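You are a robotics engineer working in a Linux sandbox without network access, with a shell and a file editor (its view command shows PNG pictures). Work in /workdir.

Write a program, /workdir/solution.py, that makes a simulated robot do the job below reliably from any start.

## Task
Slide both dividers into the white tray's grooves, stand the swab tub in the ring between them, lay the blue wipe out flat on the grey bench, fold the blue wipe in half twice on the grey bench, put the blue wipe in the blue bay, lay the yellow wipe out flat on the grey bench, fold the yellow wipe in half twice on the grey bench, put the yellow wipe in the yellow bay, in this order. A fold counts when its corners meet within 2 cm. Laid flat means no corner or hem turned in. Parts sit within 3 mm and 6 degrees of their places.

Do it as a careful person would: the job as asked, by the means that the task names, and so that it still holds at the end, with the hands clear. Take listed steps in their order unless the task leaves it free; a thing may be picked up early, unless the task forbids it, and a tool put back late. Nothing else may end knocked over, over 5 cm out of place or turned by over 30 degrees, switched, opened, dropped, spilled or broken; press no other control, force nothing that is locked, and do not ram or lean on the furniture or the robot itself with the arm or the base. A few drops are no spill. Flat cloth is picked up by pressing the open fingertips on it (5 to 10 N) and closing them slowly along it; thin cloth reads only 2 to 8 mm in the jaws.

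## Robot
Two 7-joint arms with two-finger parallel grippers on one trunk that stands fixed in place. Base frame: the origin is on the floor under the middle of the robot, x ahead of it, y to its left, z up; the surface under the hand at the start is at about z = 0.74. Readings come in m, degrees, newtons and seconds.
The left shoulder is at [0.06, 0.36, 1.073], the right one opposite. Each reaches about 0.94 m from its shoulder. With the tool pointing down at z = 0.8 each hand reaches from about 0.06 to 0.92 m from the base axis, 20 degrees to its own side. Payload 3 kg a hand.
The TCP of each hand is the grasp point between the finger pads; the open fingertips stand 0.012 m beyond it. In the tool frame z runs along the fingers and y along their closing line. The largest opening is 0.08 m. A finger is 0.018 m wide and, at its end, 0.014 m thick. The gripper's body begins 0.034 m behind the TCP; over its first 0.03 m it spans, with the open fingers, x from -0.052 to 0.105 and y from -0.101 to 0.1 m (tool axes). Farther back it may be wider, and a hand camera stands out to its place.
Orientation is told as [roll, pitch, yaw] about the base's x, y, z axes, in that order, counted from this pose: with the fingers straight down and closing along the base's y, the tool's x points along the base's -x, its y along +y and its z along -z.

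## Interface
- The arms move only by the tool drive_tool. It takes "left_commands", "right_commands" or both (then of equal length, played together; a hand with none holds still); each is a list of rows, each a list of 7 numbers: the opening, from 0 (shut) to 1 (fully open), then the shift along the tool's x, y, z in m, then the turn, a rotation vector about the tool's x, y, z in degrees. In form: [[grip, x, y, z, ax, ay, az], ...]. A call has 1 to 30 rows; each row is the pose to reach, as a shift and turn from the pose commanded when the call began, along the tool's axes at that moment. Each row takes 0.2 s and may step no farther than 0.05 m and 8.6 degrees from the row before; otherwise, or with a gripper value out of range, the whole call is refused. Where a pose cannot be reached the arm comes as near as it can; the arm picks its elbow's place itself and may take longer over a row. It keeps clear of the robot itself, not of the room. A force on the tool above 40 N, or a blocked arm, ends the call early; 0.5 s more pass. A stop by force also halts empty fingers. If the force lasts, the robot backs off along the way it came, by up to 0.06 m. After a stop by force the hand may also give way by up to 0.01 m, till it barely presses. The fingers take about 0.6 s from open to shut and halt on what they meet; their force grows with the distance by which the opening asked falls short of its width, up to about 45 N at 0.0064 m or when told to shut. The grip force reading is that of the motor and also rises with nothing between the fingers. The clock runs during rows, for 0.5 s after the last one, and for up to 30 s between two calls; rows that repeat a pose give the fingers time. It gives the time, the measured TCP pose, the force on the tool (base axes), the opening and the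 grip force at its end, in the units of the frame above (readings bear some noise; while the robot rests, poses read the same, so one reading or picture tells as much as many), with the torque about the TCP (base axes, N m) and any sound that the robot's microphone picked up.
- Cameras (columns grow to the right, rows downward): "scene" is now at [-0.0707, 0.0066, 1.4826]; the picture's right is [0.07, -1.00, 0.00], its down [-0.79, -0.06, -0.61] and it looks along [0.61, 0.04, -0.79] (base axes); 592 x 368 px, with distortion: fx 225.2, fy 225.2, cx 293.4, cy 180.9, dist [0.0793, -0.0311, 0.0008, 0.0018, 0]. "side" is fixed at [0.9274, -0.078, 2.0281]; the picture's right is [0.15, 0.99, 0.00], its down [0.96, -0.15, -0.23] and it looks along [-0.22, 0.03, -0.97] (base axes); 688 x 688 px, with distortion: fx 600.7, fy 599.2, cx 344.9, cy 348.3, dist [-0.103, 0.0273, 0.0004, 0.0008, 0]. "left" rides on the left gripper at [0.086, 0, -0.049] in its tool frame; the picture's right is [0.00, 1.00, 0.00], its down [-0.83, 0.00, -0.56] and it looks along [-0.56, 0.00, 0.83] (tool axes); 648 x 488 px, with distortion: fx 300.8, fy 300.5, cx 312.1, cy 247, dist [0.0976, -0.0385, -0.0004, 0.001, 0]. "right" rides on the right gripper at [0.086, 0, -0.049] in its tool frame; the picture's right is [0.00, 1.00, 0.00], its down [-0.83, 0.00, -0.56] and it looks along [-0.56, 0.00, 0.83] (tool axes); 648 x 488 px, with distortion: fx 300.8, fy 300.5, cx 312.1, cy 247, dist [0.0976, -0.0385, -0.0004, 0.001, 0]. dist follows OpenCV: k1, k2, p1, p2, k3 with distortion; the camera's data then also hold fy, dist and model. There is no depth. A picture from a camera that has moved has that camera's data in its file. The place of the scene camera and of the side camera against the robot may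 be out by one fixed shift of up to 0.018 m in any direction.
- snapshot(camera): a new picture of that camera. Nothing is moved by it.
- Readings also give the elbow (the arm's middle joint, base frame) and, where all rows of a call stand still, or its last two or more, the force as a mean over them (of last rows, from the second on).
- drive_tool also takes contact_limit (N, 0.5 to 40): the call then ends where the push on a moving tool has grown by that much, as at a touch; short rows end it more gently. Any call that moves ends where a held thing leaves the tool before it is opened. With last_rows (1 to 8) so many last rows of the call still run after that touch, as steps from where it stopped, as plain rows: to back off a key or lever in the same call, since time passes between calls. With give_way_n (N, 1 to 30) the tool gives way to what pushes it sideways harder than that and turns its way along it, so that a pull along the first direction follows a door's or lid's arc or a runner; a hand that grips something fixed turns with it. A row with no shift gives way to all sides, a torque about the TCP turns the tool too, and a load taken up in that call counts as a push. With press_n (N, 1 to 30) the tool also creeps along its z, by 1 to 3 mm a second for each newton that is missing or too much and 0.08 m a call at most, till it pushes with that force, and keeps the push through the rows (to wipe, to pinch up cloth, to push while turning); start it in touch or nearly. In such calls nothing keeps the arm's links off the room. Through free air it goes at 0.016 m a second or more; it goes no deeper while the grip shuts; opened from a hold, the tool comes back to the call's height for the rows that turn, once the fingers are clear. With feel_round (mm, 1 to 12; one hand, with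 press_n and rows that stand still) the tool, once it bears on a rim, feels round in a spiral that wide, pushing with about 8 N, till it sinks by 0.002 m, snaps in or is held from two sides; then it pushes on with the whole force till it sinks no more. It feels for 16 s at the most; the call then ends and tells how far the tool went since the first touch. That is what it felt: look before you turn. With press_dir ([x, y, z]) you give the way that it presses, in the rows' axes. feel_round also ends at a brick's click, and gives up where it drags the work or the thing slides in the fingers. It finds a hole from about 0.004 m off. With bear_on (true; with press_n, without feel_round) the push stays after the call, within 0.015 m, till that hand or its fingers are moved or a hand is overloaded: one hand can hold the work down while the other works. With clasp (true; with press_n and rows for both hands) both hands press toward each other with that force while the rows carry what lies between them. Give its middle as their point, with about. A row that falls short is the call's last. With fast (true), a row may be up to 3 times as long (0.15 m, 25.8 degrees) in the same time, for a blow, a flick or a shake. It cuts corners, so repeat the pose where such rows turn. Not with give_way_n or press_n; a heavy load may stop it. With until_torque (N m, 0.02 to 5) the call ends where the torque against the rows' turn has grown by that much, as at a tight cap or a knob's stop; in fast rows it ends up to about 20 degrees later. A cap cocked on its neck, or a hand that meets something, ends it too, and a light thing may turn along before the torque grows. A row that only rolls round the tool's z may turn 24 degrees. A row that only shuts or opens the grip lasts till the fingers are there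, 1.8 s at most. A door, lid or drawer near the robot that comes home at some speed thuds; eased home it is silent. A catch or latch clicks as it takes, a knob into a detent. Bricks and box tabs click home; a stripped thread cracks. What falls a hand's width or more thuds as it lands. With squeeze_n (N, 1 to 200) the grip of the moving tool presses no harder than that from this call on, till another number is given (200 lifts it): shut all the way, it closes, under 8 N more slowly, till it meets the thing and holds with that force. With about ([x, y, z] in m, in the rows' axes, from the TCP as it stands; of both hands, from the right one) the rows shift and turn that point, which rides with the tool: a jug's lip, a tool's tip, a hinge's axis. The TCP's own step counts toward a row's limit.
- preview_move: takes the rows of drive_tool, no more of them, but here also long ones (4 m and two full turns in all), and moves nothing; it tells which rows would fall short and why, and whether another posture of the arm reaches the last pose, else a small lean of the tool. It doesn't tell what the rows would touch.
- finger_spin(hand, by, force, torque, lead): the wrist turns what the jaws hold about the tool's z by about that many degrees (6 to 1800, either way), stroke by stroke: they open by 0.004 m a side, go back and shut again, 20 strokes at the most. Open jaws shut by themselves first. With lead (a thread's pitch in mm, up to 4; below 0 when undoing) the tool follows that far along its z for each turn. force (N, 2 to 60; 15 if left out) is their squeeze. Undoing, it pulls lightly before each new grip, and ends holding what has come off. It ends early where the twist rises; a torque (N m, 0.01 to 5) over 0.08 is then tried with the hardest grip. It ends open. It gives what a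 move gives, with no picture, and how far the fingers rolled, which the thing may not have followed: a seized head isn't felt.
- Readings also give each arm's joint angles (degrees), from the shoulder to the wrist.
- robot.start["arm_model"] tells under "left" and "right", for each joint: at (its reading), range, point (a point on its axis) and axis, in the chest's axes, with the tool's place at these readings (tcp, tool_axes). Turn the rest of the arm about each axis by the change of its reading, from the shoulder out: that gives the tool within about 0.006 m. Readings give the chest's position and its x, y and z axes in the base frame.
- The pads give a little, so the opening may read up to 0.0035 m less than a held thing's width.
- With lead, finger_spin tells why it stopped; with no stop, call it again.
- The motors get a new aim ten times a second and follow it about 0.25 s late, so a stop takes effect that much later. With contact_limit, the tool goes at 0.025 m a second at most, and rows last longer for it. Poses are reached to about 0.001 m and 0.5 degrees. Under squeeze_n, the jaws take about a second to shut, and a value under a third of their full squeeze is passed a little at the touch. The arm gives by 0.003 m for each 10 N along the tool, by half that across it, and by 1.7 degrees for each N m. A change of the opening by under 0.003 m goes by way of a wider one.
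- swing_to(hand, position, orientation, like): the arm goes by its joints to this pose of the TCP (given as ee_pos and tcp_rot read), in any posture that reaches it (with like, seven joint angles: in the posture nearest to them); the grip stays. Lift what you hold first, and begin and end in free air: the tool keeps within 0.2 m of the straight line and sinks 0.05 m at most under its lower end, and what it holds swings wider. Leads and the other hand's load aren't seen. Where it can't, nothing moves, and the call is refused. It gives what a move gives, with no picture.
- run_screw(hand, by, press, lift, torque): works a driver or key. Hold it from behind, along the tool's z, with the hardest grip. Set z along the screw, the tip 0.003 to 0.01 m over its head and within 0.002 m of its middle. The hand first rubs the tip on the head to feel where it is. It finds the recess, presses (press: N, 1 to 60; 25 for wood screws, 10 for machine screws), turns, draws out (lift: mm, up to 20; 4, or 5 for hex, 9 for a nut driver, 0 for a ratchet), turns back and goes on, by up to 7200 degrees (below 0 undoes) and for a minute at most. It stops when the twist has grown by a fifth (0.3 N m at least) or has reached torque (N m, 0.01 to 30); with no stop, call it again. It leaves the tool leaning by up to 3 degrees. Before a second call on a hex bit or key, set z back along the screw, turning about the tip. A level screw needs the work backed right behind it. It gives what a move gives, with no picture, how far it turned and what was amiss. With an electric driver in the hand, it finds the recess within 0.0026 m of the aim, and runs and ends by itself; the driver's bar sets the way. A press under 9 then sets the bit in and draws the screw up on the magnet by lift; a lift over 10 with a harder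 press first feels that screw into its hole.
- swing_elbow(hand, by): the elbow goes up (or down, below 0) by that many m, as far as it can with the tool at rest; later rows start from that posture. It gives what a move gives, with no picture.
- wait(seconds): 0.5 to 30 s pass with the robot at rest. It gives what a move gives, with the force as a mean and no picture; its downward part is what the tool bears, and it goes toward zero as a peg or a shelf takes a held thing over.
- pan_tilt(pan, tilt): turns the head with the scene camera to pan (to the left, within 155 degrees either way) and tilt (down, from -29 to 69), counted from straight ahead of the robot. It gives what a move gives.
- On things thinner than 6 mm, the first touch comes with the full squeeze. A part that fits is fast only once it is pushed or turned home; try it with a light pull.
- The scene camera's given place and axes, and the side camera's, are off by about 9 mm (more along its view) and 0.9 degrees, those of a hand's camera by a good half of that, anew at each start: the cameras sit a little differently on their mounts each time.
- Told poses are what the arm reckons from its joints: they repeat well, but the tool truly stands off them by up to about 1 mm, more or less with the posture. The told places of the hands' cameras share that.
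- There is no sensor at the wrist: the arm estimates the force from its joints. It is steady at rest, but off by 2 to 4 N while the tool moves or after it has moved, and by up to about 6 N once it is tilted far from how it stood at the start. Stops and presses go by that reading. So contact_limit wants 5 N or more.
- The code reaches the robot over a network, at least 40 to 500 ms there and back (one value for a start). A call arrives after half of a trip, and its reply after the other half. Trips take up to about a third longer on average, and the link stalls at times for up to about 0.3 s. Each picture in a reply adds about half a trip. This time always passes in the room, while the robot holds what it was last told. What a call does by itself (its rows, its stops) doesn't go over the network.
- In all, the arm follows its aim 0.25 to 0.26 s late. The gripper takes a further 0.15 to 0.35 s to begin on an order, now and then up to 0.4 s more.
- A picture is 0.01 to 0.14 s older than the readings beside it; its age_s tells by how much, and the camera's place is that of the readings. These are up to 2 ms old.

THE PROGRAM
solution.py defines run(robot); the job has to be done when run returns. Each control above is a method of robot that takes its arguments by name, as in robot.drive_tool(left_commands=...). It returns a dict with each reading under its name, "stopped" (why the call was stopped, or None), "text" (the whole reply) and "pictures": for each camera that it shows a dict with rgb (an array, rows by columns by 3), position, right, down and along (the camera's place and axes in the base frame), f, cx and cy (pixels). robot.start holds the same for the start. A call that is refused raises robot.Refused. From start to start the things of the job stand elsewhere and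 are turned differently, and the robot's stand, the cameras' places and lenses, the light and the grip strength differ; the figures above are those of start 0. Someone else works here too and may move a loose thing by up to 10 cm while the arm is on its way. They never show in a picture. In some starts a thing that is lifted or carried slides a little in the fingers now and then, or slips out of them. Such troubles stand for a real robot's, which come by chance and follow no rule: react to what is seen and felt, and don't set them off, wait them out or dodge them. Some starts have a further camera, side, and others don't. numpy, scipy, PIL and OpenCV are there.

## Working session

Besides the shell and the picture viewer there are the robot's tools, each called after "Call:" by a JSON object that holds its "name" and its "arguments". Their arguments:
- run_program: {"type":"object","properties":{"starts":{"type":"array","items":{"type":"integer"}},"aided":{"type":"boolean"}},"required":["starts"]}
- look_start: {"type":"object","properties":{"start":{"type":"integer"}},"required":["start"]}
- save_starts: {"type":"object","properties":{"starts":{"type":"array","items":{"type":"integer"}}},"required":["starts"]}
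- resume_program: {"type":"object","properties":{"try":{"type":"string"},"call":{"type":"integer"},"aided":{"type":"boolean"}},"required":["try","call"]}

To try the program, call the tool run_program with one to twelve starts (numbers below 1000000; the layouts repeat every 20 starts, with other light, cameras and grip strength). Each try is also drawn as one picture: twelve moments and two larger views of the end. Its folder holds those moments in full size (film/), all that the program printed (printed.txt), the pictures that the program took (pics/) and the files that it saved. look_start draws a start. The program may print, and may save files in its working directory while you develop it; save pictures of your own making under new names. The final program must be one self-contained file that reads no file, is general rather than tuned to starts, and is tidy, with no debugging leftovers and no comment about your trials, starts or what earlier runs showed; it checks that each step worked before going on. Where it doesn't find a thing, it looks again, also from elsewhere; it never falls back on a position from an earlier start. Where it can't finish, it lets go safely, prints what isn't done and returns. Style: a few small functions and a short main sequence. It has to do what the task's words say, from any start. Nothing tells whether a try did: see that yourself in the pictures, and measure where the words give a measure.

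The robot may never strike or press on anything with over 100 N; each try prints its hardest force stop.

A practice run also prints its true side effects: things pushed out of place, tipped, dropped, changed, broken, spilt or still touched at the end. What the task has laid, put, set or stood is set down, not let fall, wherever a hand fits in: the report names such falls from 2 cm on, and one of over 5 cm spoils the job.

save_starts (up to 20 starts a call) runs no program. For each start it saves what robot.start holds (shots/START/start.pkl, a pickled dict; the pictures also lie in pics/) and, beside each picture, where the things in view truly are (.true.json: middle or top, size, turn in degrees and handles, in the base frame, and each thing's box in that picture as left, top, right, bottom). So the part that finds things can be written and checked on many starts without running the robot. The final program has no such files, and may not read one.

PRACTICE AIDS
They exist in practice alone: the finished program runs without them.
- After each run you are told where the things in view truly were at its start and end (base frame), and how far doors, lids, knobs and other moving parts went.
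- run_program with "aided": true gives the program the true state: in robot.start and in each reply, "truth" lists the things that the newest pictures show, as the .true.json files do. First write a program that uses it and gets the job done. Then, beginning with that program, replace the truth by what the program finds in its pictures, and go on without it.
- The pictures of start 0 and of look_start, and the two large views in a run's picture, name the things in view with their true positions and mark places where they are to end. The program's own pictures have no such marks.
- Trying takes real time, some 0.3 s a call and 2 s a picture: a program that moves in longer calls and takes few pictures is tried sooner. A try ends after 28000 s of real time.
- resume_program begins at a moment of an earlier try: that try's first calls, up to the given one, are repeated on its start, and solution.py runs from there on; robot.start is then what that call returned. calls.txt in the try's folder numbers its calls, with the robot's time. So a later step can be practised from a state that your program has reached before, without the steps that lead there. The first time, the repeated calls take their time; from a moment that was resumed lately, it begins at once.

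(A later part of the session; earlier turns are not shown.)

```bash
cd /workdir; cat src/b_parts.py src/c_see.py
```

```text
# ---------------------------------------------------------------- the tray and its parts

FLOOR = BENCH + 0.004                       # top of the tray's floor
BAY = {"blue": 0.111, "yellow": -0.111}     # middles of the bays, along the tray
GROOVES = (-0.029, 0.029)
LABEL = (box((-0.0527, 0.0527), (-0.0527, 0.0527), (0,))[:, None] + disc(0.007, count=16)).reshape(-1, 3)
DIVIDER = [np.r_[box((-0.0015, 0.0015), (-0.0848, 0.0848), (0.004, 0.039)),
                 box((-0.0015, 0.0015), (-0.081, 0.081), (0.0,))],
           box((-0.006, 0.006), (-0.022, 0.022), (0.039, 0.057))]
LID = [np.r_[disc(0.021, 0.074), disc(0.021, 0.09)]]
ASIDE = {"left": tool((0.52, 0.33, 0.85), -30), "right": tool((0.46, -0.36, 0.82), 10)}
ON_BENCH = np.array([0.02, 0.02, 1e-5, 1e-5, 1e-5, 0.3])    # how a standing thing may differ from a guess


def over_bench(point):
    return 0.2 < point[0] < 1.03 and abs(point[1]) < 0.7


def spot(view, colour, z, least=12):
    """The patches of a colour over the bench, each with its middle."""
    found = [(view.middle(blob, z), blob) for blob in view.blobs(colour, least)]
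    return [(middle, blob) for middle, blob in found if over_bench(middle)]


def guess_tray(view):
    """The tray's rough pose: a blue and a yellow label with white floor between them."""
    best, brightest = None, 1.15 * np.median(view.rgb)
    labels = [[middle for middle, blob in spot(view, colour, FLOOR, 40) if 0.007 < view.area(blob, FLOOR) < 0.018]
              for colour in BAY]
    for blue, yellow in product(*labels):
        pose = frame((blue + yellow) / 2, heading(blue - yellow) - 90)
        floor = view.pixels(placed(pose, box((-0.05, -0.04, 0.04, 0.05), (-0.01, 0, 0.01), (0,))))
        light = np.median(cv2.remap(view.rgb, np.float32([floor]), None, cv2.INTER_LINEAR).min(2))
        if abs(gap(blue, yellow) - 2 * BAY["blue"]) < 0.035 and light > brightest:
            best, brightest = pose, light
    return best


def label_edges(view, tray, colours=tuple(BAY)):
    edges = []
    for colour in colours:
        near = [blob for middle, blob in spot(view, colour, FLOOR, 400)
                if gap(middle, placed(tray, [0, BAY[colour], 0])) < 0.065]
        if near:
            edges.append((view, view.edge(near[0], colour), LABEL + [0, BAY[colour], 0]))
    return edges


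def calibrate(rig, hand, tray, poses, doubt):
    """Fits the hand camera's mounting error and the tray's pose to the labels seen from the poses."""
    edges = []
    for pose in poses:
        rig.travel(hand, pose)
        edges += label_edges(rig.look(hand), tray)
    if len(edges) <= len(poses):
        return False

    def residuals(x):
        return np.concatenate([misfit(nudged(view.told, x[:6]), rays, [placed(nudged(tray, x[6:]), label)])
                               for view, rays, label in edges])

    x, share = solve(residuals, [0.003] * 3 + [0.004] * 3 + [doubt, doubt, 1e-4, 1e-6, 1e-6, 5 * doubt])
    print("calib", hand, np.round(x, 4), share)  # DEV
    if share > 0.7:
        rig.fix[hand], rig.tray = x[:6], nudged(tray, x[6:])
    return share > 0.7


def find_tray(rig):
    """Finds the tray and calibrates the right hand's camera on it."""
    for lookout in (None, (0.6, -0.3, BENCH), (0.6, -0.1, BENCH)):
        if lookout:
            rig.travel("right", viewpoint(lookout, 0.45, 0, 15))
        tray = guess_tray(rig.look("right" if lookout else "scene"))
        round_it = ((0.3, -65, 10), (0.25, 0, 0), (0.3, 65, 10), (0.33, 0, 22))
        if tray is not None and calibrate(rig, "right", tray, [viewpoint(tray[:3, 3], *how) for how in round_it], 0.02):
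            return
    raise Failed("the tray was not found")


def follow_tray(rig, bare=tuple(BAY)):
    """Finds the tray anew by its bare labels, in case it has been moved."""
    for distance in (0.3, 0.42):
        rig.travel("right", viewpoint(rig.tray[:3, 3], distance, 0, 0, 12), 0.2)
        view = rig.look("right")
        for guess in (rig.tray, guess_tray(view)):
            edges = [] if guess is None else label_edges(view, guess, bare)
            if len(edges) < len(bare):
                continue
            x, share = solve(lambda x: np.concatenate([misfit(view.pose, rays, [placed(nudged(guess, x), label)])
                                                       for _, rays, label in edges]), ON_BENCH)
            print("tray", np.round(x[[0, 1, 5]], 4), round(share, 2))  # DEV
            if share > 0.6:
                if gap(placed(nudged(guess, x), LABEL), placed(rig.tray, LABEL)).max() > 0.002:
                    rig.tray = nudged(guess, x)
                return
    raise Failed("the tray is no longer to be found")


def ready_left(rig):
    """Calibrates the left hand's camera on the tray, with the right hand out of its way."""
    for _ in range(3):
        follow_tray(rig)
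        rig.move("right", tool([0.56, -0.38, 0.92]), ASIDE["right"])
        over = placed(rig.tray, [-0.04, 0.15, 0.2])
        if calibrate(rig, "left", rig.tray, [tool(over, -20), tool(over, -85, -10), tool(over, -150)], 0.0005):
            return
        rig.travel("left", ASIDE["left"])
    raise Failed("the left hand's camera does not show the tray")


def fit_things(view, colour, blobs, model, guesses, spread):
    """Refines the poses of like things by the outlines of their patches; gives them and the share that fits."""
    rays = np.concatenate([view.edge(blob, colour) for blob in blobs] + [np.empty((0, 3))])
    if len(rays) < 20:
        return guesses, 0.0

    def poses(x):
        return [nudged(guess, part) for guess, part in zip(guesses, x.reshape(-1, 6))]

    x, share = solve(lambda x: misfit(view.pose, rays, [placed(p, solid) for p in poses(x) for solid in model]),
                     np.tile(spread, len(guesses)))
    print("fit", colour, [np.round(coordinates("right", p @ FINGERS_DOWN), 4).tolist() for p in poses(x)], round(share, 2))  # DEV
    return poses(x), share


def in_tray(tray, point):
    return (np.abs(placed(np.linalg.inv(tray), point)[..., :2]) < (0.09, 0.195)).all(-1)


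def divider_in_rest(view, tray, count):
    """Pose of the nearest of so many dividers that stand in the rest."""
    blobs = [blob for middle, blob in spot(view, "red", BENCH + 0.03, 150) if not in_tray(tray, middle)]
    if not blobs:
        return None
    points = view.on_plane(np.argwhere(np.any(blobs, 0))[::5, ::-1], BENCH + 0.03)
    yaw = wrap(heading(np.linalg.eigh(np.cov(points[:, :2].T))[1][:, 0]), 180)
    rest = frame(at_height(points.mean(0), BENCH + 0.006), yaw)
    guesses = [rest @ frame([0.044 * (k - (count - 1) / 2), 0, 0]) for k in range(count)]
    poses, share = fit_things(view, "red", blobs, DIVIDER, guesses, ON_BENCH)
    return poses[0] if share > 0.4 else None


def standing_tub(view):
    lids = spot(view, "green", BENCH + 0.085, 100)
    if not lids:
        return None
    middle, blob = lids[0]
    (pose,), share = fit_things(view, "green", [blob], LID, [frame(at_height(middle, BENCH))], ON_BENCH * [1, 1, 1, 1, 1, 1e-4])
    return pose if share > 0.3 else None


def holding(rig):
    return 0.035 < rig.width("right") < 0.048


def take(rig, find, grasp_of):
    """Homes in on a part with the right hand and lifts it; gives its pose in the hand, if it is held."""
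    rig.opening["right"] = OPEN
    for _ in range(5):
        part = find(rig.look("right"))
        if part is None:
            return None
        grasp = grasp_of(part)
        hover = grasp @ frame([0, 0, -0.065])
        if np.linalg.norm(hover[:3, 3] - rig.place("right")) < 0.008:
            break
        rig.travel("right", hover, 0.12)
    rig.opening["right"] = 0.066
    if not rig.move("right", hover, grasp, step=0.015):
        rig.grip(["right"], 0.0)
    held = np.linalg.inv(rig.pose("right")) @ part
    rig.move("right", shifted(rig.pose("right"), 0.03 * UP), step=0.01)
    return held if holding(rig) else None


def lower_into(rig, goal, shifts, near):
    """Lowers the held part till it is that near its seat, trying to the sides where it lands on a rim."""
    for shift in shifts:
        height = min(rig.place("right")[2] - goal[2, 3] + 0.005, 0.065)
        rig.move("right", shifted(rig.pose("right"), 0.003 * UP), shifted(goal, shift + height * UP), step=0.012)
        if not holding(rig):
            return False
        rig.move("right", shifted(goal, shift - 0.003 * UP), contact_limit=8)
        print("depth short", rig.place("right") - goal[:3, 3])  # DEV
        if rig.place("right")[2] - goal[2, 3] < near:
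            return True
    return False


def release(rig):
    rig.grip(["right"], 0.06)
    rig.move("right", shifted(rig.pose("right"), 0.07 * UP))


def pushed_home(rig, top, force):
    """Presses on a part with the shut fingers; tells whether its top is where it belongs."""
    rig.grip(["right"], 0.0)
    rig.travel("right", tool(top + (FINGERTIP + 0.025) * UP, -90), 0.13)
    touched = rig.move("right", tool(top + (FINGERTIP - 0.008) * UP, -90), contact_limit=force)
    error = rig.place("right")[2] - FINGERTIP - top[2]
    print("pushed home", bool(touched), error)  # DEV
    rig.move("right", shifted(rig.pose("right"), 0.06 * UP))
    return touched and abs(error) < 0.004


def put_back(rig, grasp):
    """Returns the held part to where it was taken."""
    if holding(rig):
        rig.travel("right", shifted(grasp, 0.04 * UP))
        lower_into(rig, grasp, np.outer([0, 1, -1], 0.003 * at_height(grasp[:3, 0], 0)), 0.01)
        release(rig)


def seat_divider(rig, seat, held):
    """Slides the held divider down its grooves, allowing for how it has shifted in the fingers."""
    for least_tilt in (0.07, 0.0):
        rig.travel("right", shifted(seat, 0.075 * UP) @ np.linalg.inv(held), 0.14)
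        view, expected = rig.look("right"), rig.pose("right") @ held
        (seen,), _ = fit_things(view, "red", view.blobs("red", 1000)[:1], DIVIDER, [expected],
                                [0.008, 0.001, 0.008, 0.01, 0.15, 0.02])
        print("in hand change", np.round(coordinates("right", np.linalg.inv(expected) @ seen @ FINGERS_DOWN), 4))  # DEV
        if gap(seen[:3, 2], expected[:3, 2]) < least_tilt and abs(seat[:, 0] @ (seen - expected)[:, 3]) < 0.003:
            seen = shifted(expected, (seen - expected)[2, 3] * UP)
        held = np.linalg.inv(rig.pose("right")) @ seen
        if lower_into(rig, seat @ np.linalg.inv(held), np.outer([0, 1, -1, 2, -2], 0.0016 * seat[:3, 0]), 0.02):
            return True
    return False


def insert_divider(rig, groove, count):
    for attempt in range(4):
        rig.opening["right"] = OPEN
        rig.travel("right", viewpoint(placed(rig.tray, [0.17, 0, 0]), 0.36, 25 * (attempt % 2), 0))
        held = take(rig, lambda view: divider_in_rest(view, rig.tray, count),
                    lambda divider: reaching("right", placed(divider, [0, 0, 0.054]), heading(divider[:3, 0])))
        if held is None:
            continue
        grasp = shifted(rig.pose("right"), -0.03 * UP)
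        follow_tray(rig)
        seat = rig.tray @ frame([0, groove, 0], -90)
        if not seat_divider(rig, seat, held):
            put_back(rig, grasp)
            continue
        release(rig)
        if any(pushed_home(rig, placed(seat, [0, 0, 0.057]), force) for force in (7, 15)):
            return
        break
    raise Failed("a divider would not go into its grooves")


def insert_dividers(rig):
    for done, groove in enumerate(GROOVES):
        insert_divider(rig, groove, len(GROOVES) - done)


def stand_tub(rig):
    for attempt in range(5):
        rig.opening["right"] = OPEN
        lids = spot(rig.look("scene"), "green", BENCH + 0.08, 4)
        place = lids[0][0] if lids else placed(rig.tray, [0.15 * (attempt != 1), (0.25, 0, 0.1, 0.4, 0.25)[attempt], 0])
        rig.travel("right", viewpoint(place, 0.3, 20, -10), 0.18)
        held = take(rig, standing_tub,
                    lambda tub: reaching("right", placed(tub, [0, 0, 0.068]), heading(tub[:3, 3] - SHOULDER["right"])))
        if held is None:
            continue
        grasp, yaw = shifted(rig.pose("right"), -0.03 * UP), rig.state["right_tcp_rot"][2]
        follow_tray(rig)
        goal = rig.tray @ frame(np.zeros(3), -90 - yaw) @ np.linalg.inv(held)
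        rig.travel("right", shifted(goal, 0.075 * UP))
        if not lower_into(rig, goal, [np.zeros(3), *(0.002 * way(side) for side in (-90, 90, 0, 180))], 0.005):
            put_back(rig, grasp)
            continue
        release(rig)
        if any(pushed_home(rig, placed(rig.tray, [0, 0, 0.09]), force) for force in (7, 15)):
            return
        break
    raise Failed("the swab tub would not go into its ring")


# ---------------------------------------------------------------- seeing a wipe

WIPE = 0.245        # side of a wipe
EDGE = 0.225        # of the bench, toward the robot
CELL = 0.001        # grain of the map of the bench


class Shape:
    """The silhouette of a wipe on the bench, around a place, as far as the views show it outside the tray."""

    def __init__(self, views, colour, around, tray=None, z=BENCH + 0.003, reach=0.26):
        self.origin = at_height(np.asarray(around) - reach, z)
        cells = self.points(np.moveaxis(np.indices([int(2 * reach / CELL)] * 2)[::-1], 0, -1))
        cover, self.seen = np.ones(cells.shape[:2], np.float32), np.zeros(cells.shape[:2], bool)
        for view in views:
            pixels = np.float32(view.pixels(cells))
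            free = ((pixels > 2) & (pixels < np.array(view.rgb.shape[1::-1]) * [1, 0.65] - 3)).all(2)
            coloured = cv2.remap(view.cover(colour), pixels, None, cv2.INTER_LINEAR)
            cover[free] = np.minimum(cover, coloured)[free]
            self.seen |= free
        if tray is not None:
            self.seen &= ~in_tray(tray, cells) & (cells[..., 0] > EDGE)
        _, labels, stats, _ = cv2.connectedComponentsWithStats(np.uint8(cover * self.seen > 0.5))
        sizes = np.r_[0, stats[1:, cv2.CC_STAT_AREA]]
        if sizes.max() < 1500:
            raise Failed(f"the {colour} wipe is not where it was")
        rim = outline(labels == sizes.argmax())
        self.mask = cv2.fillPoly(np.zeros(labels.shape, np.uint8), [np.int32(rim)], 1)
        self.share = self.mask.sum() * (CELL / WIPE) ** 2
        self.middle = self.points(np.argwhere(self.mask).mean(0)[::-1])
        rim = gaussian_filter1d(rim[::-1], 1.2, axis=0, mode="wrap")
        run = np.r_[0, np.cumsum(gap(rim, np.roll(rim, -1, 0)))]
        rim = np.transpose([np.interp(np.arange(run[-1]), run, np.r_[c, c[0]]) for c in rim.T])
        inner = cv2.erode(np.uint8(self.seen), np.ones((7, 7)), borderValue=0)
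        self.real = inner[tuple(np.int32(rim.round()).T[::-1])] > 0
        self.rim = self.points(rim)

    def points(self, cells):
        return self.origin + CELL * np.insert(np.asarray(cells, float), 2, 0, axis=-1)

    def inside(self, near, depth=0.04):
        """The place nearest to a point that lies so deep within the silhouette, or as deep as any."""
        deep = CELL * cv2.distanceTransform(self.mask, cv2.DIST_L2, 5)
        places = self.points(np.argwhere(deep >= min(depth, deep.max()))[:, ::-1])
        return places[gap(places, near).argmin()]

    def quad(self):
        """The corners, anticlockwise, of the four straight sides that fit the outline best."""
        rim = self.rim[self.real, :2]
        turn = cv2.minAreaRect(np.float32(rim))[2]
        outward = np.array([way(turn + 90 * k)[:2] for k in range(4)])
        reach = rim @ outward.T
        nearest = (reach - np.percentile(reach, 95, axis=0)).argmax(1)
        lines = []
        for k in range(4):
            side = rim[nearest == k] if (nearest == k).sum() > 5 else rim
            u, v, x, y = cv2.fitLine(np.float32(side / CELL), cv2.DIST_HUBER, 0, 0.01, 0.001)[:, 0]
            lines.append([v, -u, (u * y - v * x) * CELL])
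        meets = np.cross(lines, np.roll(lines, -1, 0))
        return np.c_[meets[:, :2] / (meets[:, 2:] + 1e-9), np.full(4, BENCH)]

    def tips(self):
        """The points of the outline that reach farthest into the corners of the quad."""
        return self.rim[(self.rim @ (self.quad() - self.middle).T).argmax(0)]

    def polygon(self):
        """The corners, anticlockwise, between which the outline runs nearly straight, and its turn at each."""
        corners = np.insert(cv2.approxPolyDP(np.float32(self.rim[:, :2]), 0.005, True)[:, 0], 2, BENCH, axis=1)
        while True:
            headings = heading((np.roll(corners, -1, 0) - corners).T)
            turns = wrap(headings - np.roll(headings, 1))
            if np.abs(turns).min() > 16:
                return corners, turns
            corners = np.delete(corners, np.abs(turns).argmin(), 0)

    def hems(self):
        """Pairs of holds, two hands apart, inside the straight stretches of the outline; the likeliest hem first."""
        corners, turns = self.polygon()
        sides = np.roll(corners, -1, 0) - corners
        lengths, headings = np.linalg.norm(sides, axis=1), heading(sides.T)
        square = np.exp(-((turns - 92) / 15) ** 2)
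        square *= np.minimum(np.minimum(lengths, np.roll(lengths, 1)) / 0.05, 1)
        scores = np.where(lengths < 1.06 * WIPE, lengths, 0.08) ** 2 * (0.15 + np.maximum(square, np.roll(square, -1)))
        scores *= 1 - 0.15 * np.sin(np.radians(headings))
        pairs = []
        for k in np.argsort(-scores):
            span = max(lengths[k] - 0.036, 0.1)
            first = 0.018 if square[k] > np.roll(square, -1)[k] else lengths[k] - 0.018 - span
            holds = placed(frame(corners[k], headings[k]), box((first, first + span), (0.026,), (0,)))
            pairs.append(np.array([self.inside(hold, 0.015) for hold in holds]))
        return [pair for pair in pairs if gap(*pair) > 0.084]

    def lack(self):
        """The heading of the side on which the outline falls shortest of the whole square that fits it best."""
        rim, fits = self.rim[::3], []
        for turn in range(360):
            axes = np.array([way(turn), way(turn + 90)])
            across = rim @ axes.T
            middle = across.min(0) + WIPE / 2
            depth = WIPE / 2 - np.abs(across - middle).max(1)
            fits.append((np.abs(np.minimum(depth - 0.002, 0.01)).sum(), turn, middle @ axes))
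        _, turn, middle = min(fits)
        side = box((1,), np.linspace(-1, 1, 13), (0,)) * WIPE / 2
        return max(turn + np.arange(0, 360, 90), key=lambda out: gap(placed(frame(middle, out), side)[:, None], rim).min(1).sum())
```

```bash
cd /workdir/dev; cat harness.py x_q.py x_all.py x_j.py; cat ed.py; cat t18.py t25.py t27.py
```

```text
# ================= development harness =================
from itertools import combinations
import builtins, time, pickle, traceback
_log = None
def print(*a, **k):
    global _log
    if _log is None:
        _log = open("log.txt", "w")
    builtins.print(*a, **k, file=_log); _log.flush()
np.set_printoptions(precision=4, suppress=True, linewidth=200)
VIEWS = []
T0 = time.time()
class Spy:
    def __init__(self, robot):
        self._r = robot; self.start = robot.start; self.Refused = robot.Refused; self.n = 0; self.truth = robot.start.get("truth"); self.last = robot.start
        self.elbow = [0, 0]
    def __getattr__(self, name):
        f = getattr(self._r, name)
        def call(**kw):
            if time.time() - T0 > V.get("limit", 1800) and name == "snapshot" and kw["camera"] == "left": raise Failed("out of time")
            r = f(**kw); self.n += 1
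            if r.get("truth") is not None and name == "snapshot": self.truth = r["truth"]
            if name == "snapshot":
                p = dict(r["pictures"][kw["camera"]]); p.pop("rgb")
                VIEWS.append(dict(n=self.n, cam=kw["camera"], pic=p, truth=r.get("truth"), fix=RIG.fix.get(kw["camera"]) if RIG else None, state={k: v for k, v in self.last.items() if k[:5] in ("left_", "right")}))
                print(f"[{self.n}] snap {kw['camera']} #{len(VIEWS)-1}")
            elif "clock" in r and "left_ee_pos" in r:
                self.last = r
                self.elbow = [max(self.elbow[0], r["left_elbow"][1]), min(self.elbow[1], r["right_elbow"][1])]
                hs = [h for h in HANDS if h + "_commands" in kw or kw.get("hand") == h]
                o = {k: v for k, v in kw.items() if "commands" not in k}
                extra = [l for l in r["text"].split("\n") if not l.startswith(("left_", "right_", "clock", "chest", "head", "left joints", "right joints", "stops so far", "hardest press"))]
                print(f"[{self.n}] t{r['clock']} {name if name != 'drive_tool' else ''}{o or ''}", *[f"{h[0]}:{r[h+'_ee_pos']}{r[h+'_tcp_rot']} F{r[h+'_force']} w{r[h+'_gripper_width']} ey{r[h+'_elbow'][1]:.2f} j{[int(j) for j in r[h+'_joint angles']]}".replace(", ", ",") for h in hs], *[" !! " + e[:150] for e in extra])
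            else:
                print(f"[{self.n}] {name}", r["text"][:300])
            return r
        return call
RIG = None
def true(name, rig=None):
    if RIG.robot.truth is None: return []
    RIG.robot.snapshot(camera="side")
    return [t for t in RIG.robot.truth if t["name"] == name]
def note(*a):
    print(*a); builtins.print(*a)
def run(robot):
    global RIG
    t = time.time()
    spy = Spy(robot)
    RIG = Rig(spy)
    try:
        experiment(RIG)
    except Exception:
        print(traceback.format_exc()); note(traceback.format_exc()[-150:])
    pickle.dump(VIEWS, open("views.pkl", "wb"))
    note("real", round(time.time() - t), "elbows", spy.elbow)

LAYOUTS = np.array([[0.5614, 0.2642, 0.9982], [0.5837, 0.2151, 0.989], [0.4935, 0.2104, 1.0358], [0.5667, 0.2768, 1.0218], [0.5899, 0.2548, 1.057], [0.4728, 0.2177, 1.0291], [0.6048, 0.2848, 1.0611], [0.5467, 0.231, 1.0385], [0.6288, 0.2162, 1.0805], [0.6068, 0.3269, 1.0164], [0.5048, 0.2366, 1.064], [0.5453, 0.2087, 1.0472], [0.5826, 0.2271, 1.0307], [0.6056, 0.2264, 1.017], [0.4628, 0.2471, 1.0186], [0.4563, 0.256, 1.0283], [0.515, 0.2658, 1.0849], [0.5355, 0.2281, 0.9809], [0.5842, 0.266, 1.003], [0.5577, 0.2604, 1.0648]])
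def layout(rig):
    return int(np.argmin(np.linalg.norm(LAYOUTS - rig.robot.start["left_ee_pos"], axis=1)))
def corners_of(colour, tag=""):
    t = true(colour + " wipe")
    if not t: return None, None
    t = t[0]
    C = np.array(t["own_corners"])
    note(tag, "d01,12,23,30,02,13", [int(round(1000 * np.linalg.norm(C[i] - C[j]))) for i, j in ((0, 1), (1, 2), (2, 3), (3, 0), (0, 2), (1, 3))], t["lies_open"], t["top_z"])
    print(t)
    return C, np.array(t["centre"])

V = dict(colour="blue")
EVENTS = open("events.txt", "w") if False else None
def ev(*a):
    global EVENTS
    if EVENTS is None: EVENTS = open("events.txt", "w")
    s = " ".join(str(np.round(1000 * x, 1).tolist()).replace(" ", "") if isinstance(x, np.ndarray) else str(x) for x in a)
    print("EV", s); builtins.print(s, file=EVENTS); EVENTS.flush()
def mm(x):
    return str(np.round(1000 * np.array(x)).astype(int).tolist()).replace(" ", "")
def cloth():
    t = [t for t in (RIG.robot.truth or []) if t["name"] == V["colour"] + " wipe"]
    return t[0] if t else None
def stack(t, turn=0):
    C = np.array(t["own_corners"])[V.get("order", [0, 1, 2, 3])]
    R = placed(frame([0, 0, 0], -turn), C - C[3])[:3]
    return f"d{mm(R[:, 0])} e{mm(R[:, 1])} z{mm(R[:, 2])} top {t['top_z']} WORST {mm(max(np.linalg.norm(C[i] - C[j]) for i, j in combinations(range(4), 2)))}"
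def mark(tag, *a):
    rig = RIG
    if tag == "survey":
        t = cloth(); s = [f"  see#{len(VIEWS)-1} t{rig.state['clock']:.0f} share {a[0].share:.2f}"]
        if t:
            C = np.array(t["own_corners"]); s += ["true", t["lies_open"], mm([np.linalg.norm(C[i] - C[j]) for i, j in ((0, 1), (1, 2), (2, 3), (3, 0), (0, 2), (1, 3))]), t["top_z"]]
        return ev(*s)
    if tag == "bay":
        t = true(V["colour"] + " wipe")
        if not t: return ev(tag, *a)
        C = np.array(t[0]["own_corners"])
        return ev("BAY", *a[1:], stack(t[0], a[0]))
    if tag in ("pre", "held", "folded"):
        t = true(V["colour"] + " wipe")
        if not t: return ev(" ", tag)
        C = np.array(t[0]["own_corners"])
        if tag == "pre":
            n, mid, d, e = a[0], a[1], way(a[2]), way(a[2] + 90)
            V["n"] = n
            far = [i for i in range(4) if (C[i] - mid) @ d > 0]
            if len(far) != 2: V["pairs"] = []; return ev("odd")
            V["pairs"] = [(i, [j for j in ((i + 1) % 4, (i - 1) % 4) if j not in far][0]) for i in far]
            V["pairs"].sort(key=(lambda p: p[0] not in V.get("top", ())) if n == 2 else (lambda p: -C[p[0]] @ e))
            if n == 1: V["top"] = far
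            else: (ot, ob), (it, ib) = V["pairs"]; V["order"] = [ot, it, ib, ob]
            V["line"] = [f"F{n} pre", mm([((C[i] + C[j] - 2 * mid) @ d, (C[i] - C[j]) @ e) for i, j in V["pairs"]])]
        elif tag == "held":
            if V["n"] == 2: ev("   held", *a, stack(t[0]))
        elif V["n"] == 2: ev(*V["line"], stack(t[0]))
        elif V["pairs"]: ev(*V["line"], "fold", mm([(C[i] - C[j])[:2] for i, j in V["pairs"]]), "WORST", mm(max(np.linalg.norm(C[i] - C[j]) for i, j in V["pairs"])))
        return
    ev(tag, *a)

def both_calibrated(rig, parts=False):
    find_tray(rig)
    if parts:
        insert_dividers(rig); stand_tub(rig)
    ready_left(rig)

RECS = []
def begin(kind, **par):
    RECS.append(dict(kind=kind, par=par, t=RIG.state["clock"], colour=V["colour"], cycle=V.get("cycle")))
    return par
def rec(tag, shape=None, look=(), **kw):
    if not RECS: return
    for hand in look:
        if V.get("pics", 1): RIG.look(hand)
    if shape is None:
        t = true(V["colour"] + " wipe"); t = t[0] if t else None
    else:
        t = cloth(); kw.update(quad=shape.quad(), rim=np.float32(shape.rim[:, :2]), share=shape.share)
    if t: kw.update(C=np.array(t["own_corners"]), top=t["top_z"], open=t["lies_open"])
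    RECS[-1][tag] = dict(kw, n=RIG.robot.n, poses={h: RIG.pose(h) for h in HANDS})
    RECS[-1]["order"] = V.get("order"); RECS[-1]["pairs"] = V.get("pairs")
    pickle.dump(RECS, open("recs.pkl", "wb"))
    return kw.get("C")
def worst(C):
    return max(np.linalg.norm(C[i] - C[j]) for i, j in combinations(range(4), 2))
def pair_up(C, mid, facing, n):
    if C is None: return
    d, e = way(facing), way(facing + 90)
    far = [i for i in range(4) if (C[i] - mid) @ d > 0]
    if len(far) != 2 or (far[0] - far[1]) % 2 == 0: V["pairs"] = None; return
    V["pairs"] = [(i, [j for j in ((i + 1) % 4, (i - 1) % 4) if j not in far][0]) for i in far]
    V["pairs"].sort(key=(lambda p: p[0] not in V.get("top", ())) if n == 2 else (lambda p: -C[p[0]] @ e))
    if n == 1: V["top"] = far
    else: (ot, ob), (it, ib) = V["pairs"]; V["order"] = [ot, it, ib, ob]
RNG = None
def pick(*a):
    global RNG
    if RNG is None: RNG = np.random.default_rng(int(sum(np.asarray(p["rgb"]).sum() for p in RIG.robot.start.get("pictures", {}).values())) + 1)
    return a[RNG.integers(len(a))]

def experiment(rig):
    V["limit"] = 1250
    V["F2"] = lambda: ((0.052, (0.017, 0.028), 0.004), (0.070, (0.017, 0.028), 0.007))[(layout(rig) + V["cycle"]) % 2]
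    both_calibrated(rig)
    for V["cycle"], colour in enumerate(("blue", "yellow")):
        V["colour"] = colour; ev("CYCLE")
        shape = quarter(rig, colour, halve(rig, colour, np.array(true(colour + " wipe")[0]["centre"])))
        begin("bay")
        if take_corner(rig, shape):
            put_in_bay(rig, colour)
        rig.move("right", tool([0.56, -0.36, 0.93]))

def experiment(rig):
    V["limit"] = 2300
    both_calibrated(rig, True)
    stow_wipe(rig, "blue")
    stow_wipe(rig, "yellow")
    note("done at", rig.state["clock"])
    while time.time() - T0 < 1500:
        take_back(rig, "yellow")
        stow_wipe(rig, "yellow")

def report(rig, colour, tag):
    side = np.sign(BAY[colour]); t = true(colour + " wipe")
    if not t: return note(tag, "unseen")
    C = np.array(t[0]["own_corners"]); P = placed(np.linalg.inv(rig.tray), C)
    note(colour[0], tag, "x", mm(P[:, 0]), "y", mm(side * P[:, 1]), "z", mm(P[:, 2]), "top", mm(t[0]["top_z"] - FLOOR), "W", mm(worst(C)))
def shove(rig, colour, at, moves, yaw, opening=0.0, force=4):
    side = np.sign(BAY[colour])
    poses = {"right": rig.tray @ tool([at[0], side * at[1], 0], side * yaw)}
    rig.opening["right"] = opening
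    if rig.place("right")[2] > 0.85: rig.travel("right", raised(poses, 0.06)["right"])
    else: rig.follow(raised(poses, 0.045))
    press(rig, poses, force, -0.005)
    p = rig.pose("right")
    for d in moves:
        rig.move("right", shifted(p, rig.tray[:3, :3] @ [d[0], side * d[1], 0]), step=0.006)
        report(rig, colour, mm(d))
    lift_off(rig, poses, 0.045)
    report(rig, colour, "lifted")
def finish(rig, colour):
    rig.travel("right", viewpoint(placed(rig.tray, [0, BAY[colour], 0]), 0.22, 0, 18, 20)); rig.look("right")
def experiment(rig):
    restore(rig)
    for colour in BAY:
        variant(rig, colour); finish(rig, colour)
A, B, C, D, E, F = [f'/workdir/src/{n}.py' for n in 'a_core b_parts c_see d_cloth e_fold f_main'.split()]
def sub(path, old, new, count=1):
    s = open(path).read(); assert old in s, (path, old); open(path, 'w').write(s.replace(old, new) if count == 0 else s.replace(old, new, count))
def between(path, a, b, new):
    s = open(path).read(); i = s.index(a); j = s.index(b, i) if b else len(s); open(path, 'w').write(s[:i] + new + s[j:])
from an import *
import cv2
R=load(sys.argv[1])
def feat(s):
    q=axes(s)[1]; sides=np.linalg.norm(q-np.roll(q,-1,0),axis=1)
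    d=[cv2.pointPolygonTest(np.float32(q[:,:2]),tuple(map(float,p)),True) for p in s['rim'][::2]]
    blunt=np.linalg.norm(q[0,:2]-s['rim'],axis=1).min()
    return f"{mm(sides)} i{mm(max(d))} b{mm(blunt)}"
rows=[]
for k,r in enumerate(R):
    if r['kind']=='F2' and 'post' in r and r['order'] and 'C' in r['post']:
        seq=[]
        for n in R[k+1:]:
            if n['dir']!=r['dir'] or n['kind'] not in('hop','bay'): break
            if 'post' in n and 'C' in n['post']: seq.append(n['kind'][0]+mm(worst(n['post']['C'])))
        s=r['pre']; d=way(s['facing']); o=r['order']; sign=np.array([1,1,-1,-1])
        L0=((s['C'][o]-s['mid'])@d)*sign; L1=((r['shut']['C'][o]-s['mid'])@d)*sign
        H=r['hang']['poses']['left'][2,3]-0.012-r['hang']['C'][o][:,2]
        Rr=rel(r,'post')
        rows.append(f"{par(r).replace('end=tilt ','')} {r['start']}{r['colour'][0]} w{w(r)} off{mm([(L0[0]-L0[3])/2,(L0[1]-L0[2])/2])} g{mm(L0-L1)} H{mm(H)} d{mm(Rr[:,0])} e{mm(Rr[:,1])} {feat(r['post'])} W{mm(worst(r['post']['C']))} {' '.join(seq)}")
print('\n'.join(sorted(rows)))
from an import *
R=load(sys.argv[1]); rows=[]
for r in R:
    if r['kind']=='bay' and 'post' in r and 'C' in r['post'] and r['order'] and worst(r['pre']['C'])<0.0185:
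        o=r['order']; out=[]
        for t in ('pre','shut','off','post'):
            s=r[t]; b=s['back']; A=np.array([b,np.cross([0,0,1],b),[0,0,1]])
            if t in('pre','shut'): O=r['shut']['poses']['right'][:3,3]*[1,1,0]+[0,0,0.74]
            else: O=r['off']['poses']['right'][:3,3]*[1,1,0]+0.055*b+[0,0,0.744]
            P=(s['C'][o]-O)@A.T
            out.append(f"{t} a{mm(P[:,0])} s{mm(P[:,1])} z{mm(P[:,2])} W{mm(worst(s['C']))}")
        rows.append((worst(r['post']['C']),f"{r['dir'][14:17]}.{r['start']}{r['colour'][0]} w{w(r)} "+' | '.join(out)))
for _,l in sorted(rows): print(l.replace('[',' ').replace(']',''))
from an import *
R=load(sys.argv[1]); rows={}
for k,r in enumerate(R):
    if r['kind']=='F2' and 'post' in r and r.get('order') and 'C' in r['post'] and 'shut' in r and 'widths' in r['shut'] and len(r['shut']['widths'])==2:
        op=round(1000*r['par'].get('op',0))
        if op<50: continue
        wl,wr=1000*r['shut']['widths']; Rr=rel(r,'post')
        mode='e' if abs(Rr[0,1])>0.012 else ''
        rows.setdefault((op>66,int(np.digitize(wl,[3.75,4.05,4.3,4.7,5.2,6,7]))),[]).append((round(1000*worst(r['post']['C'])),mode))
for k in sorted(rows): print(k,['<3.75','<4.05','<4.3','<4.7','<5.2','<6','<7','>7'][k[1]],' '.join(f'{a}{b}' for a,b in sorted(rows[k])))
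```

```bash
cd /workdir; ls runs | tail -40 | tr '\n' ' '; echo; d=$(ls -d runs/068_* | head -1); grep -n "swing_to" runs/068_*/log.txt | cut -c1-330 | head -20; echo; grep "r:\[0\.[67][0-9]*,-0\.4" $d/log.txt | cut -c1-200 | tail -12
```

```text
061_start164 061_start165 061_start166 061_start167 061_start168 061_start169 061_start170 061_start171 062_start181 063_start181 064_start181 065_start160 065_start161 065_start162 065_start163 065_start166 065_start167 065_start168 065_start169 065_start170 065_start171 065_start177 065_start178 066_start160 067_start163 068_start160 068_start161 068_start162 068_start163 068_start164 068_start165 068_start166 068_start167 068_start171 068_start172 068_start177 068_start178 069_start161 070_start161 071_start161 
runs/068_start160/log.txt:72:[62] t145.4 swing_to{'hand': 'left', 'position': [0.43466215064297187, -0.025681625661882784, 1.074291568333312], 'orientation': [-3.1805546814635168e-15, 19.99999999999999, -45.83031548625803], 'like': [10.7, 11.6, 5.1, 107.1, -1.2, 61.4, 16.3]} l:[0.4345,-0.0258,1.0745][-0.2,20.0,-45.9] F[1.3,1.0,0
runs/068_start160/log.txt:189:[165] t396.9 swing_to{'hand': 'left', 'position': [0.43466215064297187, -0.025681625661882784, 1.074291568333312], 'orientation': [-3.1805546814635168e-15, 19.99999999999999, -45.83031548625803], 'like': [10.7, 11.6, 5.1, 107.1, -1.2, 61.4, 16.3]} l:[0.4344,-0.0262,1.0746][0.2,20.2,-45.7] F[0.2,0.5,
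runs/068_start160/log.txt:268:[234] t553.1 swing_to{'hand': 'left', 'position': [0.62, 0.33, 0.97], 'orientation': [0.0, 0.0, -30.0], 'like': [10.7, 11.6, 5.1, 107.1, -1.2, 61.4, 16.3]} l:[0.6201,0.3295,0.9705][-0.2,0.2,-29.8] F[0.9,-0.2,-0.5] w0.0798 ey0.38 j[-21,10,25,122,-5,48,-22]
runs/068_start161/log.txt:171:[145] t294.3 swing_to{'hand': 'left', 'position': [0.43466215064297187, -0.025681625661882784, 1.074291568333312], 'orientation': [-3.1805546814635168e-15, 19.99999999999999, -45.83031548625803], 'like': [4.4, -3.9, 4.1, 126.0, 0.3, 57.9, 8.4]} l:[0.4345,-0.0256,1.0742][0.1,20.1,-45.6] F[-0.8,-1.0,-
runs/068_start161/log.txt:226:[193] t388.2 swing_to{'hand': 'right', 'position': [0.56, -0.36, 0.94], 'orientation': [0.0, 0.0, 10.0], 'like': [7.7, -16.4, 9.3, 137.6, 3.0, 58.6, 15.0]} r:[0.5601,-0.3602,0.9396][0.3,0.2,10.2] F[-0.8,0.5,-0.1] w0.0801 ey-0.36 j[-12,3,12,136,0,41,-9]
runs/068_start162/log.txt:70:[60] t104.2 swing_to{'hand': 'left', 'position': [0.43466215064297187, -0.025681625661882784, 1.074291568333312], 'orientation': [-3.1805546814635168e-15, 19.99999999999999, -45.83031548625803], 'like': [9.1, -12.8, 6.4, 135.9, 1.6, 56.9, 14.4]} l:[0.4345,-0.0261,1.0741][0.1,20.0,-46.0] F[-0.1,-0.1,-
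runs/068_start162/log.txt:198:[172] t322.3 swing_to{'hand': 'left', 'position': [0.43466215064297187, -0.025681625661882784, 1.074291568333312], 'orientation': [-3.1805546814635168e-15, 19.99999999999999, -45.83031548625803], 'like': [9.1, -12.8, 6.4, 135.9, 1.6, 56.9, 14.4]} l:[0.4343,-0.0254,1.0739][0.3,20.0,-45.6] F[-1.5,-1.6
runs/068_start162/log.txt:288:[249] t454.8 swing_to{'hand': 'left', 'position': [0.62, 0.33, 0.97], 'orientation': [0.0, 0.0, -30.0], 'like': [9.1, -12.8, 6.4, 135.9, 1.6, 56.9, 14.4]} l:[0.6201,0.3297,0.9702][-0.1,0.0,-30.2] F[0.7,-1.2,-0.8] w0.0798 ey0.38 j[-21,10,25,122,-5,48,-23]
runs/068_start163/log.txt:164:[141] t264.1 swing_to{'hand': 'left', 'position': [0.43466215064297187, -0.025681625661882784, 1.074291568333312], 'orientation': [-3.1805546814635168e-15, 19.99999999999999, -45.83031548625803], 'like': [4.7, -6.4, 2.9, 125.2, 0.4, 61.2, 7.3]} l:[0.4346,-0.0258,1.0743][0.1,20.2,-45.8] F[1.2,0.8,0.5
runs/068_start163/log.txt:243:[207] t385.4 swing_to{'hand': 'right', 'position': [0.56, -0.36, 0.94], 'orientation': [0.0, 0.0, 10.0], 'like': [8.7, -10.5, 6.4, 138.9, 1.5, 51.5, 14.1]} r:[0.5601,-0.3602,0.9395][-0.1,0.0,9.9] F[0.0,0.5,-0.1] w0.08 ey-0.36 j[-8,3,8,136,0,40,-9]
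runs/068_start164/log.txt:96:[81] t148.1 swing_to{'hand': 'left', 'position': [0.43466215064297187, -0.025681625661882784, 1.074291568333312], 'orientation': [-3.1805546814635168e-15, 19.99999999999999, -45.83031548625803], 'like': [9.7, -18.2, 8.6, 145.5, 3.4, 52.6, 15.8]} l:[0.435,-0.0257,1.0742][-0.1,19.9,-45.8] F[-0.2,-0.3,-
runs/068_start164/log.txt:212:[182] t338.6 swing_to{'hand': 'left', 'position': [0.43466215064297187, -0.025681625661882784, 1.074291568333312], 'orientation': [-3.1805546814635168e-15, 19.99999999999999, -45.83031548625803], 'like': [9.7, -18.2, 8.6, 145.5, 3.4, 52.6, 15.8]} l:[0.4346,-0.0252,1.0743][0.0,20.0,-45.7] F[0.0,0.7,0
runs/068_start164/log.txt:301:[259] t488.6 swing_to{'hand': 'left', 'position': [0.62, 0.33, 0.97], 'orientation': [0.0, 0.0, -30.0], 'like': [9.7, -18.2, 8.6, 145.5, 3.4, 52.6, 15.8]} l:[0.6199,0.3298,0.9704][0.1,-0.2,-29.9] F[-1.0,2.1,0.0] w0.0802 ey0.37 j[-21,10,25,122,-5,48,-22]
runs/068_start164/log.txt:305:[263] t495.9 swing_to{'hand': 'right', 'position': [0.4367290606445093, 0.04996986011314244, 0.9443707608208298], 'orientation': [0.0, 20.000000000000004, 47.41950921665634], 'like': [10.7, 10.1, 4.4, 119.4, -1.0, 50.6, 15.6]} r:[0.4372,0.0498,0.9444][0.0,19.8,47.5] F[1.0,-0.8,1.3] w0.0798 ey-0.24 j
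runs/068_start165/log.txt:211:[180] t331.0 swing_to{'hand': 'left', 'position': [0.43466215064297187, -0.025681625661882784, 1.074291568333312], 'orientation': [-3.1805546814635168e-15, 19.99999999999999, -45.83031548625803], 'like': [8.5, -13.9, 8.2, 134.2, 2.3, 59.6, 15.3]} l:[0.434,-0.0257,1.0745][0.2,20.0,-45.9] F[-0.2,1.3,-
runs/068_start165/log.txt:278:[237] t435.1 swing_to{'hand': 'right', 'position': [0.56, -0.36, 0.94], 'orientation': [0.0, 0.0, 10.0], 'like': [9.6, -11.6, 6.7, 143.4, 1.8, 48.2, 14.9]} r:[0.5599,-0.3602,0.9398][0.1,-0.1,10.3] F[-1.0,0.5,1.7] w0.0794 ey-0.36 j[-5,3,5,136,0,40,-10]
runs/068_start166/log.txt:184:[156] t290.8 swing_to{'hand': 'left', 'position': [0.43466215064297187, -0.025681625661882784, 1.074291568333312], 'orientation': [-3.1805546814635168e-15, 19.99999999999999, -45.83031548625803], 'like': [11.5, 10.0, 5.8, 119.4, -1.3, 50.7, 18.0]} l:[0.4348,-0.0257,1.0746][-0.1,20.2,-45.9] F[0.5,-1.
runs/068_start166/log.txt:250:[213] t401.9 swing_to{'hand': 'right', 'position': [0.56, -0.36, 0.94], 'orientation': [0.0, 0.0, 10.0], 'like': [5.7, 2.8, 3.7, 120.7, -0.2, 56.4, 9.5]} r:[0.56,-0.3598,0.9405][-0.1,0.1,10.1] F[0.7,-1.0,-0.7] w0.08 ey-0.36 j[-1,2,1,136,0,40,-9]
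runs/068_start167/log.txt:189:[162] t307.5 swing_to{'hand': 'left', 'position': [0.43466215064297187, -0.025681625661882784, 1.074291568333312], 'orientation': [-3.1805546814635168e-15, 19.99999999999999, -45.83031548625803], 'like': [9.3, 1.2, 5.2, 116.8, -0.1, 62.0, 14.6]} l:[0.4341,-0.0259,1.0744][0.1,19.9,-45.8] F[-0.1,0.5,-
runs/068_start167/log.txt:259:[223] t411.3 swing_to{'hand': 'right', 'position': [0.56, -0.36, 0.94], 'orientation': [0.0, 0.0, 10.0], 'like': [11.2, -10.6, 6.5, 140.2, 1.5, 50.3, 16.6]} r:[0.5599,-0.3598,0.9401][0.0,0.1,10.1] F[0.3,-1.5,1.8] w0.0797 ey-0.36 j[-13,3,13,136,-1,40,-9]

[247] t588.2  r:[0.6522,-0.4165,1.0045][0.0,-0.2,-44.8] F[-1.4,0.7,1.7] w0.0032 ey-0.31 j[41,17,-49,113,16,56,28]
[248] t592.4  r:[0.6824,-0.4477,0.7789][0.1,-24.9,-45.3] F[-0.2,-1.2,0.2] w0.0032 ey-0.24 j[33,48,-34,117,40,7,18]
[249] t594.8  r:[0.6824,-0.4481,0.7781][0.1,-24.9,-45.2] F[-0.4,-1.0,-0.5] w0.035 ey-0.24 j[33,48,-34,117,40,7,18]
[250] t597.9  r:[0.6424,-0.4096,0.8343][0.1,0.0,-45.0] F[-0.3,-0.7,0.6] w0.0522 ey-0.28 j[33,34,-38,118,34,38,17]
[252] t600.2  r:[0.6427,-0.4092,0.8346][0.1,0.1,-44.9] F[0.2,-0.8,1.3] w0.0 ey-0.28 j[33,34,-38,118,34,38,17]
[253] t607.2  r:[0.6826,-0.4479,0.7924][-0.3,0.0,-45.2] F[-0.3,1.4,0.1] w0.0 ey-0.29 j[23,44,-33,106,35,40,15]
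[254] t610.9  r:[0.6908,-0.4568,0.8133][-0.3,-0.1,-45.2] F[-1.0,0.8,0.6] w0.0 ey-0.30 j[23,43,-34,105,34,42,15]
[255] t614.2  r:[0.6981,-0.4093,0.9515][0.1,17.9,0.0] F[-0.1,0.3,0.3] w0.0 ey-0.31 j[20,37,-31,85,16,80,-14]
```

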